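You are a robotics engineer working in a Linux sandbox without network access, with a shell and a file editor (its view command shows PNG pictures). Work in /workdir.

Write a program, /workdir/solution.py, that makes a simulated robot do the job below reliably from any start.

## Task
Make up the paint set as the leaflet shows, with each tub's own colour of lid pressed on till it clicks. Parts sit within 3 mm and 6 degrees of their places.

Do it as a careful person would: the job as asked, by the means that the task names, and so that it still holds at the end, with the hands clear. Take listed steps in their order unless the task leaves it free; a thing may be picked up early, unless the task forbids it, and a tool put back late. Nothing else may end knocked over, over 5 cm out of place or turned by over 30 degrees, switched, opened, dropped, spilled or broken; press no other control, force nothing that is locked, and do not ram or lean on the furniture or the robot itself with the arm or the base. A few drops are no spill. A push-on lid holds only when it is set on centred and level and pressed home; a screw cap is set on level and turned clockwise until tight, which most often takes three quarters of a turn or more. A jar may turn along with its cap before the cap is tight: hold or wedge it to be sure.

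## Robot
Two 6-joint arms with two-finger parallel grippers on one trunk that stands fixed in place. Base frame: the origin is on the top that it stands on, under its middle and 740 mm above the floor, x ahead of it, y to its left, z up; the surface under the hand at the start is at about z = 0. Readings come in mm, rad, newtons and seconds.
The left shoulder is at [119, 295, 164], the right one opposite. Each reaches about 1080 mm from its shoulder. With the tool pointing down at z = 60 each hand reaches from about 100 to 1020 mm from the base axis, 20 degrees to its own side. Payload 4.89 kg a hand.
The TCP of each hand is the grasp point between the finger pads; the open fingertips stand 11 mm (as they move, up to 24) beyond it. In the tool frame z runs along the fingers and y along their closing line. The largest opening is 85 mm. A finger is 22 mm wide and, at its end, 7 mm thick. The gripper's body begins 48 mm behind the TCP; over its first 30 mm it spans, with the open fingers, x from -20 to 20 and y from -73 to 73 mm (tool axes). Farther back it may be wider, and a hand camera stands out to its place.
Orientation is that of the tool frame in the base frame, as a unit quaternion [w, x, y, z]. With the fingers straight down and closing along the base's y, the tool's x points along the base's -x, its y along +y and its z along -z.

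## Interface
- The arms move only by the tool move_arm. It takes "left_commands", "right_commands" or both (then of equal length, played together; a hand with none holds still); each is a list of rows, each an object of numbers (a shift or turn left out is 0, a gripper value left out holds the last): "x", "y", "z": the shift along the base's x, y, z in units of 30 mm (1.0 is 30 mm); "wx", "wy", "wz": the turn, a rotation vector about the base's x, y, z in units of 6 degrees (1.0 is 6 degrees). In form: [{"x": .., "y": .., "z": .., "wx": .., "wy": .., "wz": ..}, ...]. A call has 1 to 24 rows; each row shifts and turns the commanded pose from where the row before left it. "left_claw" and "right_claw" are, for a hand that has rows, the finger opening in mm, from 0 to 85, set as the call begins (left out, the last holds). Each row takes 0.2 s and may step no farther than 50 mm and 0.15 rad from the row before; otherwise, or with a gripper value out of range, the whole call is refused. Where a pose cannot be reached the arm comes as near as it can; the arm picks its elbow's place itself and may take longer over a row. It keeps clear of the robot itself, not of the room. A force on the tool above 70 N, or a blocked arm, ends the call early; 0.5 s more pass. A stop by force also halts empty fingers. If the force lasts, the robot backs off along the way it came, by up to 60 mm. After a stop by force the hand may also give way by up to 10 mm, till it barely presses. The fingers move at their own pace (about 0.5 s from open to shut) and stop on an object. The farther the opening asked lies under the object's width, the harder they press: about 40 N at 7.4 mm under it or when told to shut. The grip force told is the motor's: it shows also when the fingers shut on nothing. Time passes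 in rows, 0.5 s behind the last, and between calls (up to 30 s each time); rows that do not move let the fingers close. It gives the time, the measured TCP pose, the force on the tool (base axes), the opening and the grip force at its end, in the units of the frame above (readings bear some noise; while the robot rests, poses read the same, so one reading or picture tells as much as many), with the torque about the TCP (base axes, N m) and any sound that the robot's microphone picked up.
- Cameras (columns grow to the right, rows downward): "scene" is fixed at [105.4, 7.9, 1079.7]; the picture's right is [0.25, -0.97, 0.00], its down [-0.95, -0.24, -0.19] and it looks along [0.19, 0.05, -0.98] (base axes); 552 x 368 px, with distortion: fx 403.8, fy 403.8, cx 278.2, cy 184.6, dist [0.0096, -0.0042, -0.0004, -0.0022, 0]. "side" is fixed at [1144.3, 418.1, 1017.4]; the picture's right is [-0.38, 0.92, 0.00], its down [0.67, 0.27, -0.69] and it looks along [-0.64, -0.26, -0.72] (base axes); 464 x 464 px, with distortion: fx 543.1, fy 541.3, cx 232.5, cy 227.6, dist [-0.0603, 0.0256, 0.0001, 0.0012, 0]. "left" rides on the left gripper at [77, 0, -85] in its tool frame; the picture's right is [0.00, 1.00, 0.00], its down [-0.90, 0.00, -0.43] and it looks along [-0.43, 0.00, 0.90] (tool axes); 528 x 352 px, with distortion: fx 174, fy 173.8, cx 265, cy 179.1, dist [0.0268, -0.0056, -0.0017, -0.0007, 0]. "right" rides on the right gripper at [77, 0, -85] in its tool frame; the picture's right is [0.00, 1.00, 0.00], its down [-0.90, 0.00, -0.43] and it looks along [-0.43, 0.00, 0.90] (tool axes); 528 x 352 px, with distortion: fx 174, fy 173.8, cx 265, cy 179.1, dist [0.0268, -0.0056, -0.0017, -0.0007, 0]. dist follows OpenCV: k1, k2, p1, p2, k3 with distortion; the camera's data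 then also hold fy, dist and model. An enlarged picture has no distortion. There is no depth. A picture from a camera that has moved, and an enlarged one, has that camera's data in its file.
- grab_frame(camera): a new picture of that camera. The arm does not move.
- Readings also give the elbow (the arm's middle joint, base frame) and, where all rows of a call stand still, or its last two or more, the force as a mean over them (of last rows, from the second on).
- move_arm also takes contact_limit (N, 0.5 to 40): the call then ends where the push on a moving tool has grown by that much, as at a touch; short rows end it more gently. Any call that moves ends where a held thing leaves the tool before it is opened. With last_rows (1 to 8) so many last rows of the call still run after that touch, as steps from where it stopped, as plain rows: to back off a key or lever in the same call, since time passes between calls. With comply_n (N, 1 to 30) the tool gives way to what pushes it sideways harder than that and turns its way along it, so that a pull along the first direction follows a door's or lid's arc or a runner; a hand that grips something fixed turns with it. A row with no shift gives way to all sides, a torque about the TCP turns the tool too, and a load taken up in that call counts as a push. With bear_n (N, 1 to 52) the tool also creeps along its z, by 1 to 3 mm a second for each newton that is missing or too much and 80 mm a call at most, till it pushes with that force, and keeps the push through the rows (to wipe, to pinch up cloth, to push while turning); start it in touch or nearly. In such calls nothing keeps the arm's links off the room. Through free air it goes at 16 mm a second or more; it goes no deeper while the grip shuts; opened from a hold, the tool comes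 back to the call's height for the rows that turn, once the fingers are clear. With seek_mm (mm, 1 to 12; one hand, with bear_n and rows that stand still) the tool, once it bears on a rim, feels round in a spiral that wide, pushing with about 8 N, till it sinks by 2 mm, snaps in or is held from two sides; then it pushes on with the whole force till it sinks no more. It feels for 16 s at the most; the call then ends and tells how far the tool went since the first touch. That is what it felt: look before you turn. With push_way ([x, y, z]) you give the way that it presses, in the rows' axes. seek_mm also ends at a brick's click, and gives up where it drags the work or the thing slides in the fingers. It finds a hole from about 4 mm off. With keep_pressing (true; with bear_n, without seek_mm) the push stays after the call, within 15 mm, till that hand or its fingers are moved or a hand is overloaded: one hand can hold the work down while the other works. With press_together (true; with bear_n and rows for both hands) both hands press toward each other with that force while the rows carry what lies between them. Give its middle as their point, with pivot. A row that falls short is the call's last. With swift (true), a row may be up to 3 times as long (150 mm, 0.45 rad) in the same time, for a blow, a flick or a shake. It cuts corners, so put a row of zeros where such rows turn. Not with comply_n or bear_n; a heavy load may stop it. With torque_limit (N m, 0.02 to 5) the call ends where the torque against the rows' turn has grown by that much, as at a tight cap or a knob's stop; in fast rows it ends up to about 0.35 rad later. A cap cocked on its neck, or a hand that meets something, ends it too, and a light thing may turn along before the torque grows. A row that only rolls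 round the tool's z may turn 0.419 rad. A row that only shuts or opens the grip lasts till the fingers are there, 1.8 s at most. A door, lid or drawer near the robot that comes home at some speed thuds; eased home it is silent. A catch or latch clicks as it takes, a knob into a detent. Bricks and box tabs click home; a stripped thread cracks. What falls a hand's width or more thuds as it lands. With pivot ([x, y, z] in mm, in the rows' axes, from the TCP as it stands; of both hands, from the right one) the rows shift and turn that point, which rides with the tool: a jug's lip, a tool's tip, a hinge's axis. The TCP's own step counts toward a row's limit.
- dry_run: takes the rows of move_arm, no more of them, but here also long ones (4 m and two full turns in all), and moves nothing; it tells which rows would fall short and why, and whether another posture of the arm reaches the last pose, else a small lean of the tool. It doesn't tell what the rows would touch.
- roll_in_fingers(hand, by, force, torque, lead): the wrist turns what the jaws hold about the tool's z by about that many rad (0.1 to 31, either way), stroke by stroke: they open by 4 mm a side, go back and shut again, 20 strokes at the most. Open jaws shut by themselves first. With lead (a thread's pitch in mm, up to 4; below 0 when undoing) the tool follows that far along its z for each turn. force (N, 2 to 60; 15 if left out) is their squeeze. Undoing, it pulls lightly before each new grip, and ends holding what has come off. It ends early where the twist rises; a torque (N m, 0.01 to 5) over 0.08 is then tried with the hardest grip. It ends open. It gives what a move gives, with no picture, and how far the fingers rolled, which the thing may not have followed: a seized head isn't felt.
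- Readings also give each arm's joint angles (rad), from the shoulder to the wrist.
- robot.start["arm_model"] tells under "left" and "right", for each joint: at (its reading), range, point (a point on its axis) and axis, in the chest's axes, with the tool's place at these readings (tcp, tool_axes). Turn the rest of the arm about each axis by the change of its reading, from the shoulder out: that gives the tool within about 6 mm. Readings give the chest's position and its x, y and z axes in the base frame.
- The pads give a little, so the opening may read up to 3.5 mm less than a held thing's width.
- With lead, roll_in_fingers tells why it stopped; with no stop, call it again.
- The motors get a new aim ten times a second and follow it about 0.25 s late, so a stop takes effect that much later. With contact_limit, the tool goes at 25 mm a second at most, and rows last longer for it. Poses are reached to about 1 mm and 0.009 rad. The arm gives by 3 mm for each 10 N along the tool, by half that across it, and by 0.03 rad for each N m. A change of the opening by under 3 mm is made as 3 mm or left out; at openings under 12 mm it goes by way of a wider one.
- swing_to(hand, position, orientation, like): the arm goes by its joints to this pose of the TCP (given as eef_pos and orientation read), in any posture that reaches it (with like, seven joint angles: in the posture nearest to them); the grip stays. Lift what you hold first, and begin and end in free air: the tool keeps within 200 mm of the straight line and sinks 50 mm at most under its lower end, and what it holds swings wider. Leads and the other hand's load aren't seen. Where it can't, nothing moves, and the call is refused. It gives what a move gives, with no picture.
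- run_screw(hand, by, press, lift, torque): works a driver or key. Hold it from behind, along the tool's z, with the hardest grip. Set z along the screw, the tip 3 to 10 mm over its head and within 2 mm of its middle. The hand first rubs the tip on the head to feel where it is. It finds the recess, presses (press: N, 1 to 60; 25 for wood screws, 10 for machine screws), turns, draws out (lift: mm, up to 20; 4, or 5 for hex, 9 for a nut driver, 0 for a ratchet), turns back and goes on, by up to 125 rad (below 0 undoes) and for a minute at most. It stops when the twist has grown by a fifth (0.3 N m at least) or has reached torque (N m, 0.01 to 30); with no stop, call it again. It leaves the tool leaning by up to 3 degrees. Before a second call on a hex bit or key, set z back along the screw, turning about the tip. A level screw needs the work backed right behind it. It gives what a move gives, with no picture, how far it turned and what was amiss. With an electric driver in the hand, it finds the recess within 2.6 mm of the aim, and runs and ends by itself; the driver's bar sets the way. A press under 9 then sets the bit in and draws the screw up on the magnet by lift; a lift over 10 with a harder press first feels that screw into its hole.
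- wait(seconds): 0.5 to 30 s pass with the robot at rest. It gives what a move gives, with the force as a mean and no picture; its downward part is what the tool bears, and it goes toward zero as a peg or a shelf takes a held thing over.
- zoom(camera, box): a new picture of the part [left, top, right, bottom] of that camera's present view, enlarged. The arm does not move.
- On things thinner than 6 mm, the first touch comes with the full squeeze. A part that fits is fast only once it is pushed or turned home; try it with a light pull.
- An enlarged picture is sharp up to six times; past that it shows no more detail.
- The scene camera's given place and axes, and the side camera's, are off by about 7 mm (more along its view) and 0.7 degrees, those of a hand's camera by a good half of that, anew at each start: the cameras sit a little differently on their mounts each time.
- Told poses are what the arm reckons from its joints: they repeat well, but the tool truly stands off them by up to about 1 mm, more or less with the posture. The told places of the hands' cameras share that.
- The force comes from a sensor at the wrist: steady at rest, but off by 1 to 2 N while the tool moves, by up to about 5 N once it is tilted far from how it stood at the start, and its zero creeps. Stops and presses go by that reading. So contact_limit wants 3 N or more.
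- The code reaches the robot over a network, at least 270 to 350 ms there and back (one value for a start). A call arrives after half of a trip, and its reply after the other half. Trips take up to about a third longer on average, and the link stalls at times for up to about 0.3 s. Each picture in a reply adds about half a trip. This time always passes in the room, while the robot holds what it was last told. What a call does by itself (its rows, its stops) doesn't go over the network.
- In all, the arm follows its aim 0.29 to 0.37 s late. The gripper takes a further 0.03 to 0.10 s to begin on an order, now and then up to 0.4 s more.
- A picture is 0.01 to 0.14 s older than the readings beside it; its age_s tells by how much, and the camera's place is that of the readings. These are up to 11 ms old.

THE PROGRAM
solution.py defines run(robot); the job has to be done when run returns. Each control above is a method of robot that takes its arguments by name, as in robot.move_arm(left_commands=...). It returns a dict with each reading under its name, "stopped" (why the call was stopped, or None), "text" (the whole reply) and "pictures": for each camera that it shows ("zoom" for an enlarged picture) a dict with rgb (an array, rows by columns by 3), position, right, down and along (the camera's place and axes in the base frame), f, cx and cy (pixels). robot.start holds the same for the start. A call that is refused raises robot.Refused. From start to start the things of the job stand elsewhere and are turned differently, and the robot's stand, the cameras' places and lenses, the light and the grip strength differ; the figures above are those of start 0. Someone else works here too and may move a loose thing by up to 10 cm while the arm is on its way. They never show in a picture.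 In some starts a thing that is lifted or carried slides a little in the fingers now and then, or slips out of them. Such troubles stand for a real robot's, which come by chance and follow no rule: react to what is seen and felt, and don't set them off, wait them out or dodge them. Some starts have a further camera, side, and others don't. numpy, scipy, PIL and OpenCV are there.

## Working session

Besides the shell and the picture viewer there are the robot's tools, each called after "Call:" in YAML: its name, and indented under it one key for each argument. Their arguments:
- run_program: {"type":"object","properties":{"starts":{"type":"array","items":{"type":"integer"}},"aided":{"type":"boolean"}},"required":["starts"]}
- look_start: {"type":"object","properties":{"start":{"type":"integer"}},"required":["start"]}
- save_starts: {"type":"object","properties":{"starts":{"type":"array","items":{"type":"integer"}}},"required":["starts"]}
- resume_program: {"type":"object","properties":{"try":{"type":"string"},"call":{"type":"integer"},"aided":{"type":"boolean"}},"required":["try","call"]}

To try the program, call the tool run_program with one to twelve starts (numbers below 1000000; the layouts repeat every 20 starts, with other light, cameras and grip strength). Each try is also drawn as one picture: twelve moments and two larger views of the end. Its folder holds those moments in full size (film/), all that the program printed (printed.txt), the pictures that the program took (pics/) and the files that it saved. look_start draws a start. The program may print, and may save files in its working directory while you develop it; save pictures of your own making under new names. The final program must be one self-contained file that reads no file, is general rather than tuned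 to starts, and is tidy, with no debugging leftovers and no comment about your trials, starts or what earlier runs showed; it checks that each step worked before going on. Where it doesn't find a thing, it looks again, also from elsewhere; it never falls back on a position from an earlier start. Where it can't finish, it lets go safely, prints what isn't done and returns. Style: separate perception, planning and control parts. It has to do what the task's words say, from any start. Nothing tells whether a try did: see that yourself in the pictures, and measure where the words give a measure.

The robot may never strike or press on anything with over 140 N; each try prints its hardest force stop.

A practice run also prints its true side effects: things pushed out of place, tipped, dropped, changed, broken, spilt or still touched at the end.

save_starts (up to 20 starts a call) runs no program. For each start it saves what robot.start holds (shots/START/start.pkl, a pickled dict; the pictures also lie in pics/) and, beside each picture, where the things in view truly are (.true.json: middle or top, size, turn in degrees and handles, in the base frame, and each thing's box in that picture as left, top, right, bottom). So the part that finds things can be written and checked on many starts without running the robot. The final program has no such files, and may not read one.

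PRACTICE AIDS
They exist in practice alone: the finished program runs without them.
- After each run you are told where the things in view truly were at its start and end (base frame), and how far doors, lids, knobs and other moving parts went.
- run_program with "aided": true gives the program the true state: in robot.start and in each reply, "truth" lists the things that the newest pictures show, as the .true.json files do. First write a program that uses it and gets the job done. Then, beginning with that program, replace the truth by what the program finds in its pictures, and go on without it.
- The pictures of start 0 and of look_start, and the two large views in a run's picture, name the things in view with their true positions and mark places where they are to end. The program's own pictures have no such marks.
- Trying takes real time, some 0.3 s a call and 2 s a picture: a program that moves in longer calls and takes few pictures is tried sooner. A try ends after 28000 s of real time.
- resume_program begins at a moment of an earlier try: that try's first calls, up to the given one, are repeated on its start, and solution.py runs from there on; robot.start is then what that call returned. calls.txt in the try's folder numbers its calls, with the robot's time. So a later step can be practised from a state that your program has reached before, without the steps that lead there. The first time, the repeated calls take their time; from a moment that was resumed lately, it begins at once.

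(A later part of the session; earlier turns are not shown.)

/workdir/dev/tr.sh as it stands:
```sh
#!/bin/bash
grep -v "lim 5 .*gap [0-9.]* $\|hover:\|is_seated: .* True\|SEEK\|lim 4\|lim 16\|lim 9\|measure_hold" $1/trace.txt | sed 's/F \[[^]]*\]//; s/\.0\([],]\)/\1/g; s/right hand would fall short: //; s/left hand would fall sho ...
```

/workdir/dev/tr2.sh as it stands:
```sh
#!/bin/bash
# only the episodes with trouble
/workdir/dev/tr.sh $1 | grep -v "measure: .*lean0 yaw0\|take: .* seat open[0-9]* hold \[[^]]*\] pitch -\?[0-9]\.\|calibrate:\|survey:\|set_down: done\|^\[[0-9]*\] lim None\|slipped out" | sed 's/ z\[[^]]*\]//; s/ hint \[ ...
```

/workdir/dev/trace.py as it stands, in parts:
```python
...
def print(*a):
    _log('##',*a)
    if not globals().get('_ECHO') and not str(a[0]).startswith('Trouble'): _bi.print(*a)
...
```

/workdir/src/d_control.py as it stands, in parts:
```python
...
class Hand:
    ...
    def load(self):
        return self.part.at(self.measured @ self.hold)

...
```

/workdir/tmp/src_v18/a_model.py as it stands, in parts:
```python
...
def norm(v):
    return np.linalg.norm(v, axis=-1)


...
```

View /workdir/runs/028_start41/film.png

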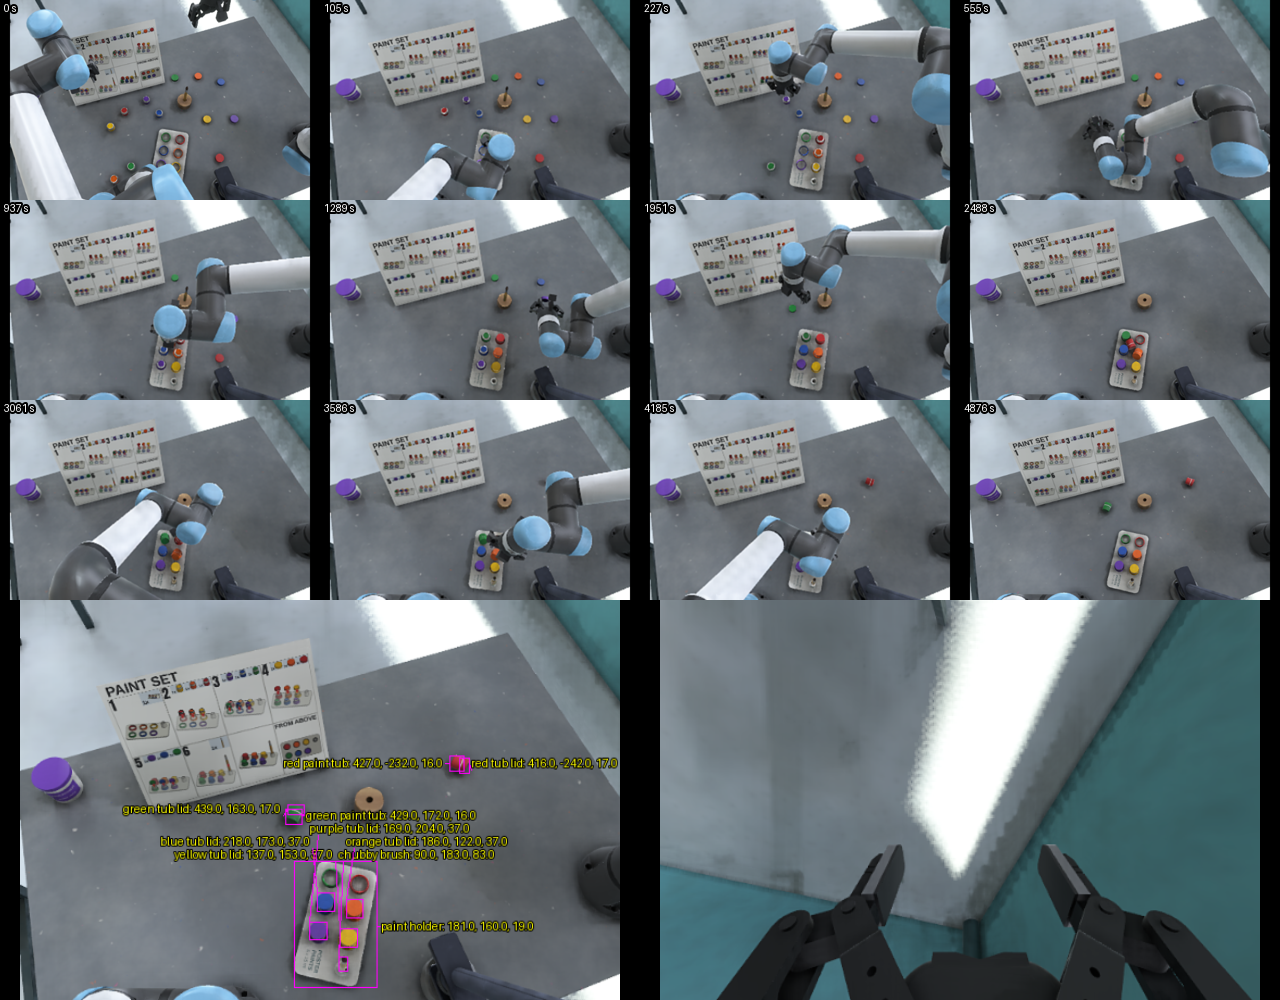

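```bash
cd /workdir && awk -F'[][]' '{n=$2+0; if(n>=1035&&n<=1235) f=1; else if ($2+0>1235 && $0 ~ /^ *\[[0-9]+\]/) f=0; if(f) print}' runs/028_start41/trace.txt | cut -c1-200 | head -90; ls runs/028_start41/pics | wc -l; ls runs/028_start41/pics | awk -F_ '$1+0>=1060 && $1+0<=1235' | grep png | tr '\n' ' '; sed -n 1,3p runs/028_start41/calls.txt
```

```text
    [1037] t1999.0 lim 5 [400.9, 4.5, 115.0] F [-0.2, -0.5, 0.7] gap 28.8 
  [1039] t2002.7 take: brush right seat open29 hold [  0.7   0.  107.3] pitch -0.3 gap 13.0
   DROP brush over table -14
## Trouble: the brush slipped out of the fingers.
  [1056] t2023.7 examine: brush hint [340.   5.  16.] -> [429.2, -30.9, 42.0] lean91 yaw47 TRUE [401.0, -21.0, 41.0] tilt90 z[32.0, 51.0]
  [1062] t2043.0 measure: brush [429.2, -30.9, 42.0] lean91 yaw47 sup0.09/7 TRUE [401.0, -21.0, 41.0] tilt90 z[32.0, 51.0]
    [1065] t2048.9 lim 5 [338.5, 4.2, 58.1] F [-2.6, 0.4, 2.4] gap 29.2 
  [1067] t2052.5 take: brush right seat open29 hold [-70.5  -0.   69.2] pitch 55.5 gap 13.0
## Trouble: the brush does not show as expected in the fingers.
    [1073] t2068.9 lim 4 [343.1, -222.4, 31.7] F [-2.5, -0.3, 4.0] gap 13.0 touch
  [1075] t2072.5 set_down: done
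  [1089] t2093.6 examine: brush hint [ 375. -251.   16.] -> [342.0, -220.4, 7.9] lean90 yaw135 TRUE [393.0, -273.0, 7.0] tilt90 z[-3.0, 16.0]
  [1095] t2112.8 measure: brush [342.0, -220.4, 7.9] lean90 yaw135 sup0.57/91 TRUE [393.0, -273.0, 7.0] tilt90 z[-3.0, 16.0]
    [1098] t2118.8 lim 5 [407.0, -286.6, 27.9] F [1.5, -1.0, -2.1] gap 29.2 
  [1100] t2122.5 take: brush right seat open29 hold [-64.7  -0.   69.6] pitch 55.4 gap 13.0
  [1104] t2129.9 measure_hold: [-62.3  -0.   69.6] pitch 55.2 sup0.90/31 TRUE [94.0, 169.0, 131.0] tilt1 z[56.0, 205.0]
## Trouble: the holder was not found.
    [1133] t2188.6 lim 4 [476.3, -225.5, 27.6] F [0.7, 0.5, -0.2] gap 13.0 touch
  [1135] t2192.0 set_down: done
  [1149] t2214.2 examine: brush hint [ 487. -193.   16.] -> [500.8, -135.9, 7.9] lean90 yaw76 TRUE [481.0, -208.0, 7.0] tilt90 z[-2.0, 15.0]
  [1155] t2233.2 measure: brush [500.6, -136.1, 7.9] lean90 yaw76 sup1.00/159 TRUE [481.0, -208.0, 7.0] tilt90 z[-2.0, 15.0]
    [1158] t2239.3 lim 5 [477.0, -226.5, 28.0] F [0.4, 1.1, -1.0] gap 29.5 
  [1160] t2243.2 take: brush right seat open29 hold [65.   0.  70.1] pitch -55.2 gap 13.0
  [1164] t2251.8 measure_hold: [76.9 -1.1 38.7] pitch -79.6 sup0.54/69 TRUE [95.0, 168.0, 130.0] tilt0 z[55.0, 204.0]
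## Trouble: the brush cannot be seated as it is held.
    [1187] t2299.4 lim 4 [415.8, 247.3, 31.1] F [-1.3, -1.1, 2.6] gap 12.2 touch
  [1189] t2302.9 set_down: done
  [1203] t2324.6 examine: brush hint [436. 212.  16.] -> [458.3, 173.8, 7.3] lean90 yaw-85 TRUE [419.0, 237.0, 7.0] tilt90 z[-1.0, 14.0]
  [1206] t2339.6 measure: brush [458.3, 173.8, 7.3] lean90 yaw-85 sup0.04/160 TRUE [419.0, 237.0, 7.0] tilt90 z[-1.0, 14.0]
    [1209] t2345.7 lim 5 [409.0, 254.2, 28.5] F [-2.7, -1.3, 2.9] gap 29.2 
  [1211] t2349.4 take: brush right seat open29 hold [-65.1  -0.   71.6] pitch 55.3 gap 12.2
  [1214] t2354.0 measure_hold: [-63.2  -0.2  70.9] pitch 55.7 sup1.00/30 TRUE [94.0, 170.0, 131.0] tilt0 z[56.0, 206.0]
  [1221] t2363.0 measure_hold: [-63.   -0.2  70.8] pitch 55.7 sup1.00/30 TRUE [94.0, 170.0, 128.0] tilt0 z[54.0, 203.0]
  [1222] t2365.0 hover: goal [106.5 150.2  99.9] holder [208.2 137.9] 149.4 sup0.14/10
    [1223] t2368.6 lim 4 [106.5, 151.2, 101.9] F [2.3, -0.5, -1.0] gap 12.2 touch
  [1226] t2372.1 is_seated: brush True off [ 0.5 -0.3  1.1] lean 0.7 sup0.99/103 TRUE [94.0, 171.0, 83.0] tilt0 z[8.0, 157.0]
  [1233] t2385.3 is_seated: yellow lid True off [ 1.2 -0.7  1. ] lean 0.0 sup0.90/60 TRUE [143.0, 143.0, 37.0] tilt0 z[31.0, 43.0]
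  [1233] t2385.3 is_seated: orange lid True off [ 0.7 -0.4 -4.2] lean 0.0 sup0.63/54 TRUE [182.0, 125.0, 35.0] tilt59 z[14.0, 57.0]
  [1233] t2385.3 is_seated: red lid False off [-0.8 -2.2 -1.1] lean 0.0 sup0.28/68 TRUE [225.0, 131.0, 25.0] tilt86 z[6.0, 45.0]
## Trouble: the red lid no longer shows in its seat.
  [1233] t2385.3 is_seated: purple lid True off [0.8 0.3 0.7] lean 0.0 sup1.00/55 TRUE [172.0, 194.0, 37.0] tilt0 z[31.0, 43.0]
  [1233] t2385.3 is_seated: blue lid True off [0.1 0.5 0.8] lean 0.0 sup1.00/55 TRUE [223.0, 165.0, 37.0] tilt0 z[31.0, 43.0]
  [1233] t2385.3 is_seated: green lid True off [ 0.3 -0.3  2.1] lean 0.0 sup0.92/79 TRUE [274.0, 138.0, 37.0] tilt0 z[31.0, 43.0]
  [1233] t2385.3 is_seated: brush True off [ 0.2 -1.2  1.3] lean 1.0 sup0.98/123 TRUE [94.0, 171.0, 83.0] tilt0 z[8.0, 157.0]
1138
1067_right.png 1070_zoom.png 1075_zoom.png 1078_zoom.png 1081_zoom.png 1089_zoom.png 1095_zoom.png 1098_right.png 1101_zoom.png 1114_right.png 1117_zoom.png 1120_zoom.png 1123_zoom.png 1126_right.png 1129_zoom.png 1138_zoom.png 1147_right.png 1150_zoom.png 1154_zoom.png 1157_zoom.png 1160_right.png 1163_zoom.png 1172_zoom.png 1173_right.png 1176_right.png 1180_right.png 1183_right.png 1186_right.png 1189_right.png 1193_right.png 1196_right.png 1199_right.png 1208_right.png 1211_zoom.png 1214_zoom.png 1218_zoom.png 1221_right.png 1224_zoom.png 1233_zoom.png 1234_right.png 1 1.7 s move_arm
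2 3.2 s move_arm
3 3.8 s dry_run
```

```bash
cd /workdir && sed -n '1098,1135p;1158,1190p' runs/028_start41/calls.txt | tr '\n' ';'; ls runs/028_start41/pics | sort -n | awk -F_ '$1+0>=1200 && $1+0<=1420' | grep png | tr '\n' ' '; ls runs/028_start41/film; cat dev/trace.py | head -60
```

```text
1098 2118.8 s move_arm;1099 2120.7 s move_arm;1100 2122.5 s move_arm;1101 2123.0 s dry_run;1102 2128.7 s move_arm;1103 2129.9 s move_arm;1104 2130.2 s zoom;1105 2132.2 s grab_frame;1106 2134.0 s dry_run;1107 2136.7 s move_arm;1108 2137.1 s grab_frame;1109 2138.9 s dry_run;1110 2144.7 s move_arm;1111 2145.8 s move_arm;1112 2146.2 s grab_frame;1113 2148.1 s dry_run;1114 2150.9 s move_arm;1115 2151.2 s grab_frame;1116 2153.1 s dry_run;1117 2156.5 s move_arm;1118 2156.9 s grab_frame;1119 2158.8 s dry_run;1120 2162.8 s move_arm;1121 2163.2 s grab_frame;1122 2164.5 s dry_run;1123 2167.8 s move_arm;1124 2168.1 s grab_frame;1125 2170.0 s dry_run;1126 2175.8 s move_arm;1127 2176.1 s grab_frame;1128 2177.3 s dry_run;1129 2180.1 s move_arm;1130 2180.4 s grab_frame;1131 2181.2 s dry_run;1132 2184.4 s move_arm;1133 2188.6 s move_arm;1134 2190.5 s move_arm;1135 2192.0 s move_arm;1158 2239.3 s move_arm;1159 2241.4 s move_arm;1160 2243.2 s move_arm;1161 2244.1 s dry_run;1162 2249.8 s move_arm;1163 2251.8 s move_arm;1164 2252.1 s zoom;1165 2255.0 s grab_frame;1166 2256.0 s dry_run;1167 2259.5 s move_arm;1168 2259.8 s grab_frame;1169 2261.7 s dry_run;1170 2267.5 s move_arm;1171 2268.6 s move_arm;1172 2268.9 s grab_frame;1173 2270.9 s dry_run;1174 2273.2 s move_arm;1175 2273.6 s grab_frame;1176 2275.6 s dry_run;1177 2279.0 s move_arm;1178 2279.4 s grab_frame;1179 2281.4 s dry_run;1180 2285.4 s move_arm;1181 2285.7 s grab_frame;1182 2287.7 s dry_run;1183 2291.1 s move_arm;1184 2291.4 s grab_frame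;1185 2292.2 s dry_run;1186 2295.3 s move_arm;1187 2299.4 s move_arm;1188 2301.3 s move_arm;1189 2302.9 s move_arm;1190 2304.2 s move_arm;1208_right.png 1211_zoom.png 1214_zoom.png 1218_zoom.png 1221_right.png 1224_zoom.png 1233_zoom.png 1234_right.png 1237_right.png 1241_right.png 1244_right.png 1247_right.png 1251_right.png 1254_right.png 1263_right.png 1266_zoom.png 1269_zoom.png 1273_zoom.png 1276_zoom.png 1284_zoom.png 1285_right.png 1288_right.png 1291_zoom.png 1296_zoom.png 1299_zoom.png 1303_zoom.png 1306_right.png 1309_zoom.png 1312_zoom.png 1315_zoom.png 1319_zoom.png 1320_right.png 1324_right.png 1327_zoom.png 1330_zoom.png 1333_zoom.png 1336_zoom.png 1340_zoom.png 1343_zoom.png 1347_right.png 1352_scene.png 1353_zoom.png 1354_zoom.png 1355_zoom.png 1356_zoom.png 1361_zoom.png 1364_zoom.png 1367_zoom.png 1371_right.png 1374_zoom.png 1375_right.png 1379_right.png 1382_zoom.png 1385_zoom.png 1388_zoom.png 1391_right.png 1394_zoom.png 1395_right.png 1399_right.png 1402_zoom.png 1405_zoom.png 1408_zoom.png 1411_right.png 1415_zoom.png 00_0s.png
01_105s.png
02_227s.png
03_555s.png
04_937s.png
05_1289s.png
06_1951s.png
07_2488s.png
08_3061s.png
09_3586s.png
10_4185s.png
11_4876s.png


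# ---- development tracing (not part of the final program) ----
import pickle as _pk, time as _tm, traceback as _tb, builtins as _bi
_out=[]; _rec=[]
def _log(*a):
    s=' '.join(str(x) for x in a); _out.append(s)
    if globals().get('_ECHO'): _bi.print(s)
def print(*a):
    _log('##',*a)
    if not globals().get('_ECHO') and not str(a[0]).startswith('Trouble'): _bi.print(*a)
def _P(p): return 'None' if p is None else f"{np.round(p.p,1).tolist()} lean{np.degrees(min(p.lean,np.pi-p.lean) if p.lean>2.2 and 0 else p.lean):.0f} yaw{np.degrees(bearing(p.R[:,0])):.0f}"
_states={}
def _pl(p): return None if p is None else (p.p.tolist(),p.R.tolist())
def _up(p): return None if p is None else Pose(p[0],np.array(p[1]))
def _state(job):
    w=job.world
    return dict(holder=_pl(w.holder),stand=_pl(w.stand),bib=_pl(w.brush_in_block),shift=job.scene_shift.tolist(),active=job.hand and job.hand.side,
      things={t.name:(_pl(t.pose),None if t.hint is None else list(map(float,t.hint)),t.placed,getattr(t,'upset',False)) for t in w.parts+[w.block]},
      hands={h.side:(_pl(h.aim),h.claw,_pl(h.camera),h.calibrated,h.part and h.part.name,_pl(h.hold)) for h in job.hands.values()})
def _restore(job,s):
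    w=job.world; w.holder,w.stand,w.brush_in_block,job.scene_shift=_up(s['holder']),_up(s['stand']),(BLOCK_HOLE if s['bib'] is True else _up(s['bib'] or None)),np.array(s['shift'])
    T={t.name:t for t in w.parts+[w.block]}
    for n,(p,h,pl,up) in s['things'].items(): T[n].pose,T[n].hint,T[n].placed,T[n].upset=_up(p),None if h is None else np.array(h),pl,up
    for h in job.hands.values():
        a,h.claw,c,h.calibrated,p,ho=s['hands'][h.side]; h.aim,h.camera,h.part,h.hold=_up(a),_up(c),T.get(p),_up(ho)
        if h.side==s['active']: job.hand=h
    return T
class _Rec:
    def __init__(s,r): s._r=r; s.start=r.start; s.Refused=r.Refused; s.n=0; s.truth={}; s.t=0; s.keep('start',{},r.start)
    def keep(s,name,kw,rep):
        for t in rep.get('truth',[]): s.truth[t['name']]=t
        s.t=rep.get('t',s.t)
        c=dict(rep); c['pictures']={k:dict({a:b for a,b in v.items() if a!='rgb'},shape=np.shape(v['rgb'])) for k,v in rep.get('pictures',{}).items()}
        _rec.append((name,kw,c))
    def __getattr__(s,name):
        def f(**kw):
            if '_job' in globals(): _states[s.n]=_state(_job)
            rep=getattr(s._r,name)(**kw); s.n+=1; s.keep(name,kw,rep)
            heard=[l for l in rep['text'].splitlines() if l.startswith('heard')]
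            if name=='dry_run' and 'fall short' in rep['text']: _log(f'    [{s.n}] dry',rep['text'][:130].replace('\n',' '))
            if name=='move_arm' and (rep['stopped'] or heard or 'contact_limit' in kw or 'bear_n' in kw):
                h='left' if 'left_commands' in kw else 'right'
                _log(f'    [{s.n}] t{s.t} lim',kw.get('contact_limit'),rep[h+'_eef_pos'],'F',rep[h+'_ft_force'],'gap',rep[h+'_finger_gap'],*heard,(rep['stopped'] or '').split('; the comm')[0].split('hand): ')[-1].replace('the force on the tool changed by as much as was asked','touch')[:70])
                if 'bear_n' in kw: _log('      SEEK',[l for l in rep['text'].splitlines() if 'first touch' in l])
            elif heard: _log(f'    [{s.n}]',*heard)
            return rep
        return f
def _true(job,part):
    n=part.name.replace(' tub',' paint tub').replace(' lid',' tub lid'); n='chubby brush' if n=='brush' else n
    t=job.link.robot.truth.get(n); return f"TRUE {t['centre']} tilt{t['tilt']} z{t['foot_top_z']}" if t else ''
def _wrap(cls,name,post):
    f=getattr(cls,name)
    def g(self,*a,**k):
        r=f(self,*a,**k); m=post(self,r,*a)
        if m: _log(f'  [{_R.n}] t{_R.t} {name}:',m)
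        return r
    setattr(cls,name,g)
_fits=[]
_ff=fit_frame
```

```bash
cd /workdir && ls runs/028_start41 && sed -n 60,140p dev/trace.py
```

```text
calls.txt
film
film.png
pics
printed.txt
rec.pkl
solution.py
solves.pkl
states.pkl
trace.txt
_ff=fit_frame
def fit_frame(views,guess,members,others,*a,**k):
    r=_ff(views,guess,members,others,*a,**k); _fits.append((_R.n,views,r,members,others))
    if not globals().get('_ECHO'): del _fits[:-3]
    return r
def _sup(): r=_fits[-1][2]; return f'sup{r.support:.2f}/{sum(e.expected for e in r.edges)}'
_wrap(Job,'calibrate',lambda s,r:f"{s.hand.side} {np.round(s.hand.camera.p-CAMERA.p,1)} {np.round(np.degrees(rotation_vector(CAMERA.R.T@s.hand.camera.R)),2)} holder {_P(s.world.holder)}")
_wrap(Job,'survey',lambda s,r:f"stand {_P(s.world.stand)}")
_wrap(Job,'prepare',lambda s,r:f"shift {s.scene_shift.round(1)} missing {[p.name for p in s.world.missing()]} strangers {[b.centres[0].round() for b in s.world.strangers]}")
_wrap(Job,'measure',lambda s,r,p:f"{p.name} {_P(p.pose)} {_sup()} {_true(s,p)}")
_wrap(Job,'examine',lambda s,r,p,h:f"{p.name} hint {h.round()} -> {_P(p.pose)} {_true(s,p)}")
_wrap(Job,'take',lambda s,r,p,pl:f"{p.name} {pl.arm.side} {['seat','TURN','OPEN'][pl.target]} open{pl.opening} hold {s.hand.hold.p.round(1)} pitch {np.degrees(upright_pitch(s.hand.hold)):.1f} gap {s.hand.gap}")
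_wrap(Job,'measure_hold',lambda s,r,*a:f"{s.hand.hold.p.round(1)} pitch {np.degrees(upright_pitch(s.hand.hold)):.1f} {_sup()} {_true(s,s.hand.part)}")
_wrap(Job,'hover',lambda s,r,p:f"goal {r.p.round(1)} holder {s.world.holder.p[:2].round(1)} {np.degrees(bearing(s.world.holder.R[:,0])):.1f} {_sup()}")
_wrap(Job,'is_seated',lambda s,r,p,v:f"{p.name} {r} off {(s.world.holder@p.seat).local(_fits[-1][2].pose.p).round(1)} lean {np.degrees(_fits[-1][2].pose.lean):.1f} {_sup()} {_true(s,p)}")
_solves=[]
_sp=locate_upset
def locate_upset(views,world,part,hint):
    r=_sp(views,world,part,hint); others=world.bodies(without=part)
    n=part.name.replace(' tub',' paint tub').replace(' lid',' tub lid'); n='chubby brush' if n=='brush' else n
    sh=lambda b:next(k for k in ('TUB','LID','BRUSH','BLOCK','RING','SOCKET') if globals()[k] is b.shape)
    _solves.append(dict(n=_R.n,name=part.name,hint=hint,truth=_R.truth.get(n),result=_pl(r),holder=_pl(_job.world.holder),others=[(sh(b),b.colour,_pl(b.pose)) for b in others],
        views=[dict(rgb=v.raw,f=v.f,c=v.centre,cam=_pl(v.pose),screens=[('box',_pl(s.pose),s.half) if isinstance(s,Box) else ('balls',s.centres,s.radii) for s in v.screens]) for v in views]))
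    return r
_vi=View.__init__
def _vinit(self,p,*a): _vi(self,p,*a); self.raw=np.asarray(p['rgb'])
View.__init__=_vinit
_wrap(Job,'press_lid',lambda s,r,p:f"{p.name} {p.clicked}")
_wrap(Job,'set_down',lambda s,r,*a,**k:'done')
_mv=World.move
def _move(self,thing,pose):
    if thing.pose and norm(thing.pose.p-pose.p)>10: _log(f'  [{_R.n}] MOVED {thing.name} {thing.pose.p.round()} -> {pose.p.round()}')
    _mv(self,thing,pose)
World.move=_move
_run=run
def run(robot):
    global _R,_job
    _R=_Rec(robot); t=_tm.process_time()
    try:
        if '_RESUME' in globals():
            st=dict(robot.start); st['arm_model']=_RESUME['arm_model']; st['pictures']={k:dict(v,rgb=np.full(v['shape'],99,np.uint8)) for k,v in _RESUME['pictures'].items()}
            for k,v in _RESUME['readings'].items(): st.setdefault(k,v)
            _R.start=st; _R.truth.update(_RESUME['truth']); _job=Job(_R); T=_restore(_job,_RESUME['state']); _job.prepared=True
        else: _job=Job(_R); T={t.name:t for t in _job.world.parts+[_job.world.block]}
        if '_body' in globals(): _body(_job,T)
        else: _job.run()
    except Exception as e:
        _log(_tb.format_exc())
        if globals().get('_ECHO'): raise
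        _bi.print('CRASH',repr(e))
    finally:
        _log(f'END t{_R.t} calls {_R.n} cpu {_tm.process_time()-t:.0f}')
        if not globals().get('_ECHO'):
            open('trace.txt','w').write('\n'.join(_out)+'\n'); _pk.dump(_rec,open('rec.pkl','wb')); _pk.dump(_states,open('states.pkl','wb')); _pk.dump(_solves,open('solves.pkl','wb'))
```

```bash
cd /workdir && python3 - <<'E'
import pickle,numpy as np
rec=pickle.load(open('runs/028_start41/rec.pkl','rb'))
last={}
for i,(n,kw,c) in enumerate(rec):
    if not 1000<i<1235: continue
    for t in c.get('truth',[]):
        k=t['name']; v=(tuple(t['centre']),t.get('tilt'))
        if k in last and (np.linalg.norm(np.subtract(v[0],last[k][0]))>2.5 or abs((v[1] or 0)-(last[k][1] or 0))>4) and k!='chubby brush':
            print(i,n,k,last[k],'->',v,'since',last[k+'i'])
        last[k]=v; last[k+'i']=i
for i in list(range(1098,1116)):
    n,kw,c=rec[i]
    if n=='move_arm': print(i,n,c['right_eef_pos'],c['right_orientation'],c['right_ft_force'],c['stopped'],[l for l in c['text'].splitlines() if l.startswith('heard')])
E
```

```text
1019 move_arm green tub lid ((420.0, 149.0, 6.0), 0) -> ((420.0, 148.0, 62.0), 0) since 1018
1021 move_arm green tub lid ((420.0, 148.0, 62.0), 0) -> ((274.0, 137.0, 62.0), 0) since 1020
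1024 move_arm green tub lid ((274.0, 138.0, 63.0), 0) -> ((274.0, 137.0, 38.0), 0) since 1023
1069 move_arm red paint tub ((244.0, 86.0, 23.0), 0) -> ((239.0, 131.0, 24.0), 86) since 1068
1069 move_arm orange paint tub ((193.0, 113.0, 23.0), 0) -> ((182.0, 120.0, 34.0), 95) since 1068
1069 move_arm red tub lid ((244.0, 86.0, 37.0), 0) -> ((225.0, 130.0, 25.0), 86) since 1068
1069 move_arm orange tub lid ((193.0, 113.0, 37.0), 0) -> ((170.0, 129.0, 33.0), 95) since 1068
1072 move_arm orange paint tub ((182.0, 120.0, 34.0), 94) -> ((190.0, 117.0, 28.0), 59) since 1071
1072 move_arm orange tub lid ((171.0, 129.0, 33.0), 94) -> ((182.0, 125.0, 35.0), 59) since 1071
1098 move_arm [407.0, -286.6, 27.9] [-0.117, 0.879, -0.369, -0.278] [1.5, -1.0, -2.1] None []
1099 move_arm [407.1, -286.7, 27.9] [-0.116, 0.88, -0.369, -0.277] [1.5, -0.8, -1.9] None []
1100 move_arm [407.3, -286.8, 83.5] [-0.116, 0.88, -0.369, -0.277] [2.1, -0.6, -2.4] None []
1102 move_arm [104.1, 187.4, 148.1] [-0.402, -0.443, 0.767, -0.232] [-0.9, -4.0, 1.8] None []
1103 move_arm [104.8, 188.2, 149.4] [-0.402, -0.443, 0.768, -0.231] [-0.5, -3.7, 2.0] None []
1107 move_arm [206.0, 136.5, 220.2] [-0.001, -0.498, 0.867, -0.002] [-0.9, -0.2, 0.1] None []
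1110 move_arm [109.8, 144.0, 220.0] [-0.001, 0.866, 0.5, 0.0] [0.1, -0.5, 0.3] None []
1111 move_arm [109.9, 144.0, 220.0] [-0.001, 0.867, 0.499, 0.0] [0.1, -0.4, 0.3] None []
1114 move_arm [160.5, -0.1, 299.7] [-0.002, 1.0, -0.001, 0.0] [-0.9, -0.6, 0.3] None []
```

```bash
cd /workdir && grep -n -B6 -A3 "no place was found" runs/028_start41/trace.txt | cut -c1-190 | head -60; for s in 133 45 62; do echo == $s; dev/tr2.sh runs/028_start$s | grep -v "^\[[0-9]*\] examine\|measure:" ; done
```

```text
97-  [370] t692.8 set_down: done
98-  [382] t709.0 examine: yellow lid hint [240. -56.  16.] -> [242.3, -52.0, 17.0] lean90 yaw-117 TRUE [239.0, -58.0, 17.0] tilt90 z[-5.0, 39.0]
99-  [389] t725.1 measure: yellow lid [242.3, -52.3, 17.0] lean90 yaw-116 sup1.00/70 TRUE [239.0, -58.0, 17.0] tilt90 z[-5.0, 39.0]
100-    [392] t731.4 lim 5 [236.1, -64.6, 34.4] F [-0.5, 1.0, -0.1] gap 50.4 
101-  [394] t735.0 take: yellow lid right TURN open50 hold [-5.8  0.  21.3] pitch 65.9 gap 33.8
102-  [395] t735.0 measure_hold: [-5.6 -0.  21.1] pitch 65.8 sup0.94/32 TRUE [239.0, -58.0, 74.0] tilt90 z[53.0, 95.0]
103:## Trouble: no place was found to set the yellow lid down.
104-    [398] t742.7 lim 4 [355.1, -125.6, 33.1] F [-1.0, 1.0, -0.1] gap 33.8 touch
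105-  [400] t746.3 set_down: done
106-  [413] t763.6 examine: yellow lid hint [ 362. -119.   16.] -> [365.0, -115.4, 17.0] lean90 yaw121 TRUE [360.0, -120.0, 17.0] tilt90 z[-4.0, 38.0]
--
201-## Trouble: the blue lid slipped out of the fingers.
202-  [774] t1462.8 examine: blue lid hint [233. 128.  16.] -> [230.4, 128.7, 20.3] lean178 yaw180 TRUE [230.0, 128.0, 14.0] tilt180 z[8.0, 20.0]
203-  [786] t1520.1 measure: blue lid [229.5, 127.7, 20.3] lean178 yaw177 sup0.85/53 TRUE [230.0, 128.0, 14.0] tilt180 z[8.0, 20.0]
204-    [789] t1533.6 lim 5 [232.2, 130.5, 36.4] F [0.0, 1.9, 1.9] gap 37.1 touch
205-  [792] t1538.5 take: blue lid left TURN open37 hold [ 3.3 -0.  17.4] pitch 153.6 gap 33.5
206-  [793] t1538.5 measure_hold: [ 3.7  0.3 17.7] pitch 155.5 sup0.85/39 TRUE [230.0, 127.0, 62.0] tilt180 z[56.0, 68.0]
207:## Trouble: no place was found to set the blue lid down.
208-    [796] t1546.5 lim 4 [213.7, -58.0, 29.6] F [-0.4, 0.9, 0.9] gap 33.5 touch
209-  [798] t1550.0 set_down: done
210-  [812] t1569.6 examine: blue lid hint [211. -59.  16.] -> [210.1, -60.7, 12.6] lean178 yaw-20 TRUE [211.0, -60.0, 6.0] tilt179 z[0.0, 13.0]
211-  [819] t1586.0 measure: blue lid [209.5, -58.8, 12.6] lean178 yaw-17 sup0.97/65 TRUE [211.0, -60.0, 6.0] tilt179 z[0.0, 13.0]
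212-    [822] t1592.6 lim 5 [203.3, -50.7, 28.5] F [-0.3, 0.5, 1.2] gap 50.4 
213-  [824] t1596.3 take: blue lid left TURN open50 hold [-2.8 -0.  18.8] pitch 153.9 gap 33.8
214-  [825] t1596.3 measure_hold: [-2.7  0.5 18.8] pitch 155.1 sup1.00/36 TRUE [211.0, -60.0, 62.0] tilt180 z[56.0, 68.0]
215:## Trouble: no place was found to set the blue lid down.
216-    [828] t1603.8 lim 4 [262.5, -113.4, 28.4] F [-0.1, 1.1, 1.0] gap 33.8 touch
217-  [830] t1607.2 set_down: done
218-  [844] t1629.4 examine: blue lid hint [ 268. -122.   16.] -> [269.9, -122.8, 12.2] lean179 yaw0 TRUE [272.0, -122.0, 6.0] tilt180 z[0.0, 12.0]
--
385-  [1578] t3156.9 is_seated: brush True off [ 0.5 -0.2  0.9] lean 0.1 sup0.97/169 TRUE [92.0, 174.0, 83.0] tilt0 z[8.0, 157.0]
386-  [1590] t3173.7 examine: red tub hint [234. -69.  16.] -> [233.6, -66.7, 35.0] lean176 yaw-101 TRUE [235.0, -68.0, 20.0] tilt180 z[5.0, 35.0]
387-  [1593] t3181.6 measure: red tub [233.1, -66.9, 35.0] lean176 yaw-101 sup0.82/73 TRUE [235.0, -68.0, 20.0] tilt180 z[5.0, 35.0]
388-    [1596] t3188.4 lim 5 [226.5, -72.5, 36.0] F [-1.4, -0.2, 0.7] gap 46.8 
389-  [1598] t3192.5 take: red tub left TURN open47 hold [-7.3 -0.   5. ] pitch 154.9 gap 31.3
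390-  [1599] t3192.5 measure_hold: [-7.1  0.4  4.4] pitch 155.4 sup0.88/34 TRUE [234.0, -67.0, 72.0] tilt178 z[56.0, 88.0]
391:## Trouble: no place was found to set the red tub down.
392-    [1602] t3199.2 lim 4 [234.7, -66.8, 36.6] F [-1.4, -0.2, 1.4] gap 31.3 touch
393-  [1604] t3202.7 set_down: done
394-  [1617] t3219.1 examine: red tub hint [242. -59.  16.] -> [242.5, -60.5, 35.3] lean175 yaw-59 TRUE [242.0, -61.0, 21.0] tilt178 z[5.0, 36.0]
395-  [1620] t3228.2 measure: red tub [243.0, -60.2, 35.3] lean175 yaw-60 sup0.89/73 TRUE [242.0, -61.0, 21.0] tilt178 z[5.0, 36.0]
396-    [1623] t3234.9 lim 5 [244.8, -52.3, 35.9] F [0.0, 1.5, 1.1] gap 47.2 
397-  [1625] t3238.6 take: red tub left TURN open47 hold [-7.3 -0.   4.5] pitch 154.8 gap 31.7
398-  [1626] t3238.6 measure_hold: [-7.   0.1  4.1] pitch 155.6 sup0.93/30 TRUE [242.0, -60.0, 72.0] tilt178 z[56.0, 88.0]
399:## Trouble: no place was found to set the red tub down.
400-    [1629] t3245.3 lim 4 [302.3, -112.6, 36.3] F [0.1, 0.8, 1.6] gap 31.3 touch
401-  [1631] t3248.8 set_down: done
402-  [1644] t3265.2 examine: red tub hint [ 299. -122.   16.] -> [299.5, -120.7, 35.0] lean177 yaw100 TRUE [300.0, -122.0, 21.0] tilt178 z[5.0, 36.0]
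403-  [1647] t3274.6 measure: red tub [299.0, -121.1, 35.0] lean177 yaw100 sup0.88/73 TRUE [300.0, -122.0, 21.0] tilt178 z[5.0, 36.0]
404-    [1650] t3281.2 lim 5 [295.6, -129.0, 36.0] F [-1.2, -0.1, 0.7] gap 47.2 
405-  [1652] t3284.9 take: red tub left TURN open47 hold [-7.4 -0.   4.8] pitch 154.0 gap 31.3
406-  [1653] t3284.9 measure_hold: [-6.9  0.3  4.5] pitch 155.7 sup0.91/34 TRUE [299.0, -121.0, 71.0] tilt180 z[56.0, 86.0]
407:## Trouble: no place was found to set the red tub down.
408-    [1656] t3291.8 lim 4 [356.3, -187.8, 36.5] F [-1.9, -0.4, 1.1] gap 31.3 touch
409-  [1658] t3295.3 set_down: done
410-  [1671] t3311.5 examine: red tub hint [ 361. -179.   16.] -> [361.4, -179.7, 35.2] lean175 yaw-19 TRUE [361.0, -181.0, 21.0] tilt178 z[5.0, 36.0]
--
430-  [1816] t3600.7 measure_hold: [ 5.5  0.  23.1] pitch -55.2 sup0.97/32 TRUE [182.0, 134.0, 74.0] tilt60 z[53.0, 96.0]
431-    [1819] t3608.2 lim 4 [183.8, -40.3, 47.2] F [0.5, -0.4, -0.1] gap 33.8 touch
432-    [1824] t3616.6 lim 4 [188.0, -38.5, 46.9] F [1.6, -0.8, 0.4] gap 33.8 touch
== 133
[18] prepare: shift [-4.6  5.3  0. ] missing [] strangers []
[39] MOVED blue tub [44. 86.  0.] -> [38. 94.  0.]
[56] dry row 23 (row 23: the arm would meet the robot's body; short by 19.0 mm and 0.0 rad; no clear posture r
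[59] dry row 17 (row 17: the arm would meet the robot's body; short by 22.0 mm and 0.0 rad; no clear posture r
[72] take: orange tub right seat open47 hold [ 4.  -0.  37] pitch -12.0 gap 30.8
DROP purple tub over table 55
[137] lim 5 [209, 36, 51]  gap 45.9 touch
[140] take: purple tub right OPEN open46.0 hold [ -5.7 -15.   30. ] pitch 180.0 gap 30.0
[170] take: purple tub right TURN open47 hold [14.1 -0.  29] pitch -55.7 gap 30.8
[215] take: blue tub right seat open47 hold [ 3.9 -0.  36] pitch -12.0 gap 30.8
DROP green tub over table 35
[263] take: green tub right TURN open47 hold [13.3  0.  29] pitch -56.2 gap 30.8
DROP orange lid over holder 35
[372] lim 5 [203, 47, 38]  gap 37.2 touch
[375] take: orange lid left seat open37 hold [-2.2  0.  33] pitch 12.0 gap 33.6
[400] take: red lid right seat open50 hold [ 0.5 -0.  27] pitch -11.9 gap 33.9
DROP red lid over holder -25
[427] take: red lid right TURN open50 hold [ 2.8  0.  15] pitch 143.9 gap 33.9
[464] take: red lid left TURN open50 hold [ 4.7 -0.  22] pitch -54.9 gap 33.9
[510] take: purple lid left seat open50 hold [ 1.8  0.  27] pitch -11.9 gap 33.9
DROP purple lid over holder 0
[539] take: purple lid left OPEN open50 hold [ 1.7 -0.  15] pitch -167.9 gap 33.6
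[569] take: purple lid left TURN open50 hold [-2.5 -0.  19] pitch 153.8 gap 33.6
[594] take: purple lid left TURN open50 hold [ 2.7 -0.  18] pitch 145.5 gap 33.6
[624] take: purple lid left TURN open50 hold [-1.2 -0.  22] pitch -55.2 gap 33.9
## Trouble: no place was found to set the purple lid down.
[660] take: purple lid right TURN open50 hold [-0.9  0.  22] pitch -55.0 gap 33.9
## Trouble: no place was found to set the purple lid down.
[692] take: purple lid right TURN open50 hold [ 4.6 -0.  23] pitch -54.8 gap 33.9
[735] dry row 22 (row 22: the arm would meet the robot's body; short by 19.0 mm and 0.0 rad; no clear posture re
[736] dry row 21 (row 21: the arm would meet the robot's body; short by 18.0 mm and 0.0 rad; no clear posture re
[737] dry row 20 (row 20: the arm would meet the robot's body; short by 19.0 mm and 0.017 rad; no clear posture 
[738] dry row 16 (row 16: the arm would meet the robot's body; short by 18.0 mm and 0.017 rad; no clear posture 
[739] dry row 21 (row 21: the arm would meet the robot's body; short by 19.0 mm and 0.017 rad; no clear posture 
[740] dry row 22 (row 22: the arm would meet the robot's body; short by 19.0 mm and 0.0 rad; no clear posture re
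[741] dry row 20 (row 20: the arm would meet the robot's body; short by 17.0 mm and 0.0 rad; no clear posture re
[742] dry row 16 (row 16: the arm would meet the robot's body; short by 17.0 mm and 0.0 rad; no clear posture re
[743] dry row 21 (row 21: the arm would meet the robot's body; short by 17.0 mm and 0.0 rad; no clear posture re
[744] dry row 23 (row 23: the arm would meet the robot's body; short by 17.0 mm and 0.0 rad; no clear posture re
DROP blue lid over table 35
[784] take: blue lid left TURN open50 hold [ 1.4  0.  17] pitch 145.6 gap 33.6
[821] take: blue lid right TURN open50 hold [ 4.2  0.  24] pitch -55.1 gap 33.9
DROP brush over table 16
[920] take: brush right seat open29 hold [-50.2  -0.   59] pitch 55.5 gap 12.9
## The paint set is made up.
END t1937.2 calls 953 cpu 320
== 45
[18] prepare: shift [-10.7  -0.1   0. ] missing [] strangers []
DROP yellow tub over table -25
[50] MOVED orange tub [247. 332.   0.] -> [254. 340.   0.]
[71] take: yellow tub left TURN open47 hold [-9.7  0.   6] pitch 144.4 gap 30.8
[102] take: yellow tub left TURN open47 hold [13.5  0.  29. ] pitch -56.0 gap 30.8
DROP orange tub over holder 35
DROP red tub over table 35
DROP blue tub over holder 35
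[305] lim 5 [196, 52, 47]  gap 37.1 touch
[308] take: blue tub right OPEN open37.0 hold [ 5.6 15.  27] pitch 180.0 gap 30.0
[337] take: blue tub right TURN open47 hold [13.3  0.  29] pitch -54.4 gap 30.8
DROP yellow lid over table 0
[440] MOVED brush block [492. -82.   0.] -> [501. -79.   0.]
DROP orange lid over holder 0
[478] take: orange lid right OPEN open50 hold [ 0.8 -0.  18] pitch -98.8 gap 33.9
[507] take: orange lid right TURN open50 hold [-6.6  0.  22] pitch 65.7 gap 33.9
DROP red lid over holder -45
!! red lid was not found.
!! red lid was not found.
!! red lid was not found.
!! red lid was not found.
!! red lid was not found.
!! red lid was not found.
## Not done: red lid.
END t1657.0 calls 873 cpu 190
== 62
[18] prepare: shift [12.7 18.2  0. ] missing [] strangers []
DROP yellow tub over table 35
[71] take: yellow tub left TURN open47 hold [-15.6  -0.   26] pitch 66.9 gap 30.7
DROP purple tub over holder -25
[243] take: purple tub right OPEN open46.0 hold [-5.9 15.  20. ] pitch 180.0 gap 30.1
[271] take: purple tub right TURN open47 hold [-16.3   0.   26] pitch 68.2 gap 30.4
[318] take: blue tub right seat open47 hold [-4.   0.  37] pitch 12.0 gap 30.7
DROP green tub over holder 0
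[369] lim 5 [376, 8, 42]  gap 33.9 touch
[372] take: green tub left TURN open34 hold [-13.4  -0.   33] pitch 56.5 gap 30.7
DROP yellow lid over holder 55
!! yellow lid was not found.
!! yellow lid was not found.
DROP blue lid over holder 0
[612] take: blue lid left TURN open50 hold [ 2.8  0.  16] pitch 144.7 gap 33.6
[647] take: blue lid right TURN open50 hold [-5.4  0.  21] pitch 66.3 gap 33.6
## Trouble: no place was found to set the blue lid down.
[675] take: blue lid right TURN open50 hold [-4.8 -0.  21] pitch 65.4 gap 33.6
DROP brush over holder -7
[774] take: brush right TURN open16 hold [86.6 -0.  19] pitch -90.4 gap 12.8
[801] take: brush right seat open29 hold [64.5 -0.  70] pitch -55.2 gap 12.8
!! brush does not show as expected in the fingers.
[830] take: brush right seat open29 hold [-64.5  -0.   70] pitch 55.2 gap 12.5
!! yellow lid was not found.
!! yellow lid was not found.
!! yellow lid was not found.
!! yellow lid was not found.
## Not done: yellow lid.
END t2117.8 calls 1044 cpu 281
```

```bash
cd /workdir && cat dev/resume.py; grep -n "def fingertip" -A12 src/a_model.py; grep -n "def finger_boxes" -A22 src/a_model.py; grep -n "def hand_skin" -A18 src/a_model.py; grep -n "def clearance" -A14 src/a_model.py; grep -n -B3 -A1 "no place was found" runs/028_start133/trace.txt runs/028_start62/trace.txt | cut -c1-220
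```

```text
"""resume.py RUN N [body.py ...]: build solution.py that goes on from the state after call N of RUN"""
import sys,os,pickle,subprocess,numpy as np
d,n=sys.argv[1],int(sys.argv[2]); rec=pickle.load(open(d+'/rec.pkl','rb')); state=pickle.load(open(d+'/states.pkl','rb'))[n]
pl=lambda x: x.tolist() if isinstance(x,np.ndarray) else float(x) if isinstance(x,np.floating) else {k:pl(v) for k,v in x.items()} if isinstance(x,dict) else [pl(v) for v in x] if isinstance(x,(list,tuple)) else bool(x) if isinstance(x,np.bool_) else x
S=rec[0][2]; truth={}; readings={}
for _,_,r in rec[:n+1]:
    for t in r.get('truth',[]): truth[t['name']]=t
    if 'left_eef_pos' in r: readings={k:v for k,v in r.items() if k.startswith(('left_','right_'))}
R=dict(arm_model=S['arm_model'],pictures={k:dict(S['pictures'][k],shape=S['pictures'][k].get('shape',(352,528,3))) for k in ('left','right')},truth=truth,readings=readings,state=state)
open('/workdir/tmp/_resume.py','w').write('\n_RESUME='+repr(pl(R))+'\n'+''.join(open(f).read() for f in sys.argv[3:]))
subprocess.run(['/workdir/dev/build.sh','dev','/workdir/tmp/_resume.py'])
391:def fingertip(gap):
392-    """How far the fingers reach beyond the TCP."""
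393-    return np.sqrt(57 ** 2 - (gap / 2 - 6) ** 2) - 32.9
394-
395-
396-def finger_boxes(gap):
397-    """Pads, finger backs and knuckles, in the tool frame."""
398-    tip = fingertip(gap)
399-    return [Box.spanning((-x, x), side * (gap / 2 + np.array(y)), tip - np.array(z)) for side in (-1, 1)
400-            for x, y, z in ((11, (0, 7.5), (0, 38)), (8, (7.5, 14), (8, 40)), (14, (0, 28), (34, 66)))]
401-
402-
403-PALM = Box.spanning((-20, 20), (-73, 73), (-78, -48))
396:def finger_boxes(gap):
397-    """Pads, finger backs and knuckles, in the tool frame."""
398-    tip = fingertip(gap)
399-    return [Box.spanning((-x, x), side * (gap / 2 + np.array(y)), tip - np.array(z)) for side in (-1, 1)
400-            for x, y, z in ((11, (0, 7.5), (0, 38)), (8, (7.5, 14), (8, 40)), (14, (0, 28), (34, 66)))]
401-
402-
403-PALM = Box.spanning((-20, 20), (-73, 73), (-78, -48))
404-HOUSINGS = [Box.spanning((-38, 38), (-38, 38), (-130, -72)), Box.spanning((-54, -30), (-22, 22), (-127, -63)),
405-            Box.spanning((40, 107), (-18, 18), (-128, -72))]
406-
407-
408-@lru_cache(maxsize=None)
409-def hand_skin(gap, snug):
410-    """Balls over the hand's surface, in the tool frame. Their radii are the room to be left; snug fingers may graze."""
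411-    fingers = np.concatenate([box.surface(11) for box in finger_boxes(gap)])
412-    rest = np.concatenate([box.surface(24) for box in [PALM] + HOUSINGS])
413-    rest = rest[(rest[:, 2] > -100) | (norm(rest[:, :2]) > 50)]
414-    back = fingertip(gap) - fingers[:, 2]
415-    room = np.clip(0.1 * back - 3.5, -0.6, 2) if snug else np.clip(0.1 * back + 1, 1, 5)
416-    return Balls(np.concatenate([fingers, rest]), np.concatenate([room, np.full(len(rest), 8.0)]))
417-
418-
409:def hand_skin(gap, snug):
410-    """Balls over the hand's surface, in the tool frame. Their radii are the room to be left; snug fingers may graze."""
411-    fingers = np.concatenate([box.surface(11) for box in finger_boxes(gap)])
412-    rest = np.concatenate([box.surface(24) for box in [PALM] + HOUSINGS])
413-    rest = rest[(rest[:, 2] > -100) | (norm(rest[:, :2]) > 50)]
414-    back = fingertip(gap) - fingers[:, 2]
415-    room = np.clip(0.1 * back - 3.5, -0.6, 2) if snug else np.clip(0.1 * back + 1, 1, 5)
416-    return Balls(np.concatenate([fingers, rest]), np.concatenate([room, np.full(len(rest), 8.0)]))
417-
418-
419-class Arm:
420-    """The kinematics of one arm, with its elbow up."""
421-    SHOULDER_HEIGHT, UPPER_ARM, FOREARM, WRIST_OFFSET, WRIST_LENGTH, TOOL_LENGTH = 164, 425, 392, 134, 100, 242
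422-
423-    def __init__(self, side, foot):
424-        self.side, self.sign, self.foot = side, 1 if side == 'right' else -1, np.array([foot[0], foot[1], 0.0])
425-
426-    def posture(self, tool):
427-        """The links as rods and the angle of the last joint; None where the tool's pose is out of reach."""
151:    def clearance(self, solids, floor=-np.inf):
152-        """The least gap to the solids; minus infinity where a ball reaches under the floor."""
153-        least = np.inf if (self.centres[:, 2] - np.maximum(self.radii, 0)).min() > floor else -np.inf
154-        for solid in solids:
155-            if least > -2:
156-                least = min(least, (solid.distance(self.centres) - self.radii).min())
157-        return least
158-
159-    def distance(self, points):
160-        squares = (points ** 2).sum(1)[:, None] - 2 * points @ self.centres.T + (self.centres ** 2).sum(1)
161-        return (np.sqrt(np.maximum(squares, 0)) - self.radii).min(1)
162-
163-    def hit(self, origin, rays):
164-        to = self.centres - origin
165-        along = rays @ to.T
runs/028_start133/trace.txt-160-    [622] t1216.3 lim 5 [333.0, 214.9, 36.2] F [-1.5, 1.0, -0.3] gap 50.4 
runs/028_start133/trace.txt-161-  [624] t1220.0 take: purple lid left TURN open50 hold [-1.2 -0.  22.6] pitch -55.2 gap 33.9
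runs/028_start133/trace.txt-162-  [625] t1220.0 measure_hold: [-0.8 -0.  22.9] pitch -55.4 sup1.00/36 TRUE [329.0, 213.0, 73.0] tilt90 z[50.0, 97.0]
runs/028_start133/trace.txt:163:## Trouble: no place was found to set the purple lid down.
runs/028_start133/trace.txt-164-    [628] t1228.1 lim 4 [335.7, 33.2, 36.0] F [-0.8, 0.7, 0.4] gap 33.9 touch
--
runs/028_start133/trace.txt-168-    [658] t1311.0 lim 5 [336.3, 33.4, 36.1] F [0.0, 1.5, 2.1] gap 50.1 
runs/028_start133/trace.txt-169-  [660] t1314.7 take: purple lid right TURN open50 hold [-0.9  0.  22.6] pitch -55.0 gap 33.9
runs/028_start133/trace.txt-170-  [661] t1314.7 measure_hold: [-0.5  0.  22.8] pitch -55.0 sup1.00/34 TRUE [332.0, 31.0, 73.0] tilt90 z[49.0, 97.0]
runs/028_start133/trace.txt:171:## Trouble: no place was found to set the purple lid down.
runs/028_start133/trace.txt-172-    [664] t1326.9 lim 4 [457.0, -210.5, 35.7] F [0.1, 1.4, 2.3] gap 33.9 touch
--
runs/028_start62/trace.txt-147-    [645] t1295.7 lim 5 [180.8, 19.4, 33.9] F [0.0, 0.6, 0.7] gap 50.6 
runs/028_start62/trace.txt-148-  [647] t1299.7 take: blue lid right TURN open50 hold [-5.4  0.  21.7] pitch 66.3 gap 33.6
runs/028_start62/trace.txt-149-  [648] t1299.7 measure_hold: [-5.7  0.3 21.7] pitch 66.3 sup0.97/31 TRUE [181.0, 29.0, 73.0] tilt90 z[50.0, 97.0]
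runs/028_start62/trace.txt:150:## Trouble: no place was found to set the blue lid down.
runs/028_start62/trace.txt-151-    [651] t1307.9 lim 4 [176.6, -66.8, 34.0] F [0.1, 0.4, 1.5] gap 33.6 touch
```

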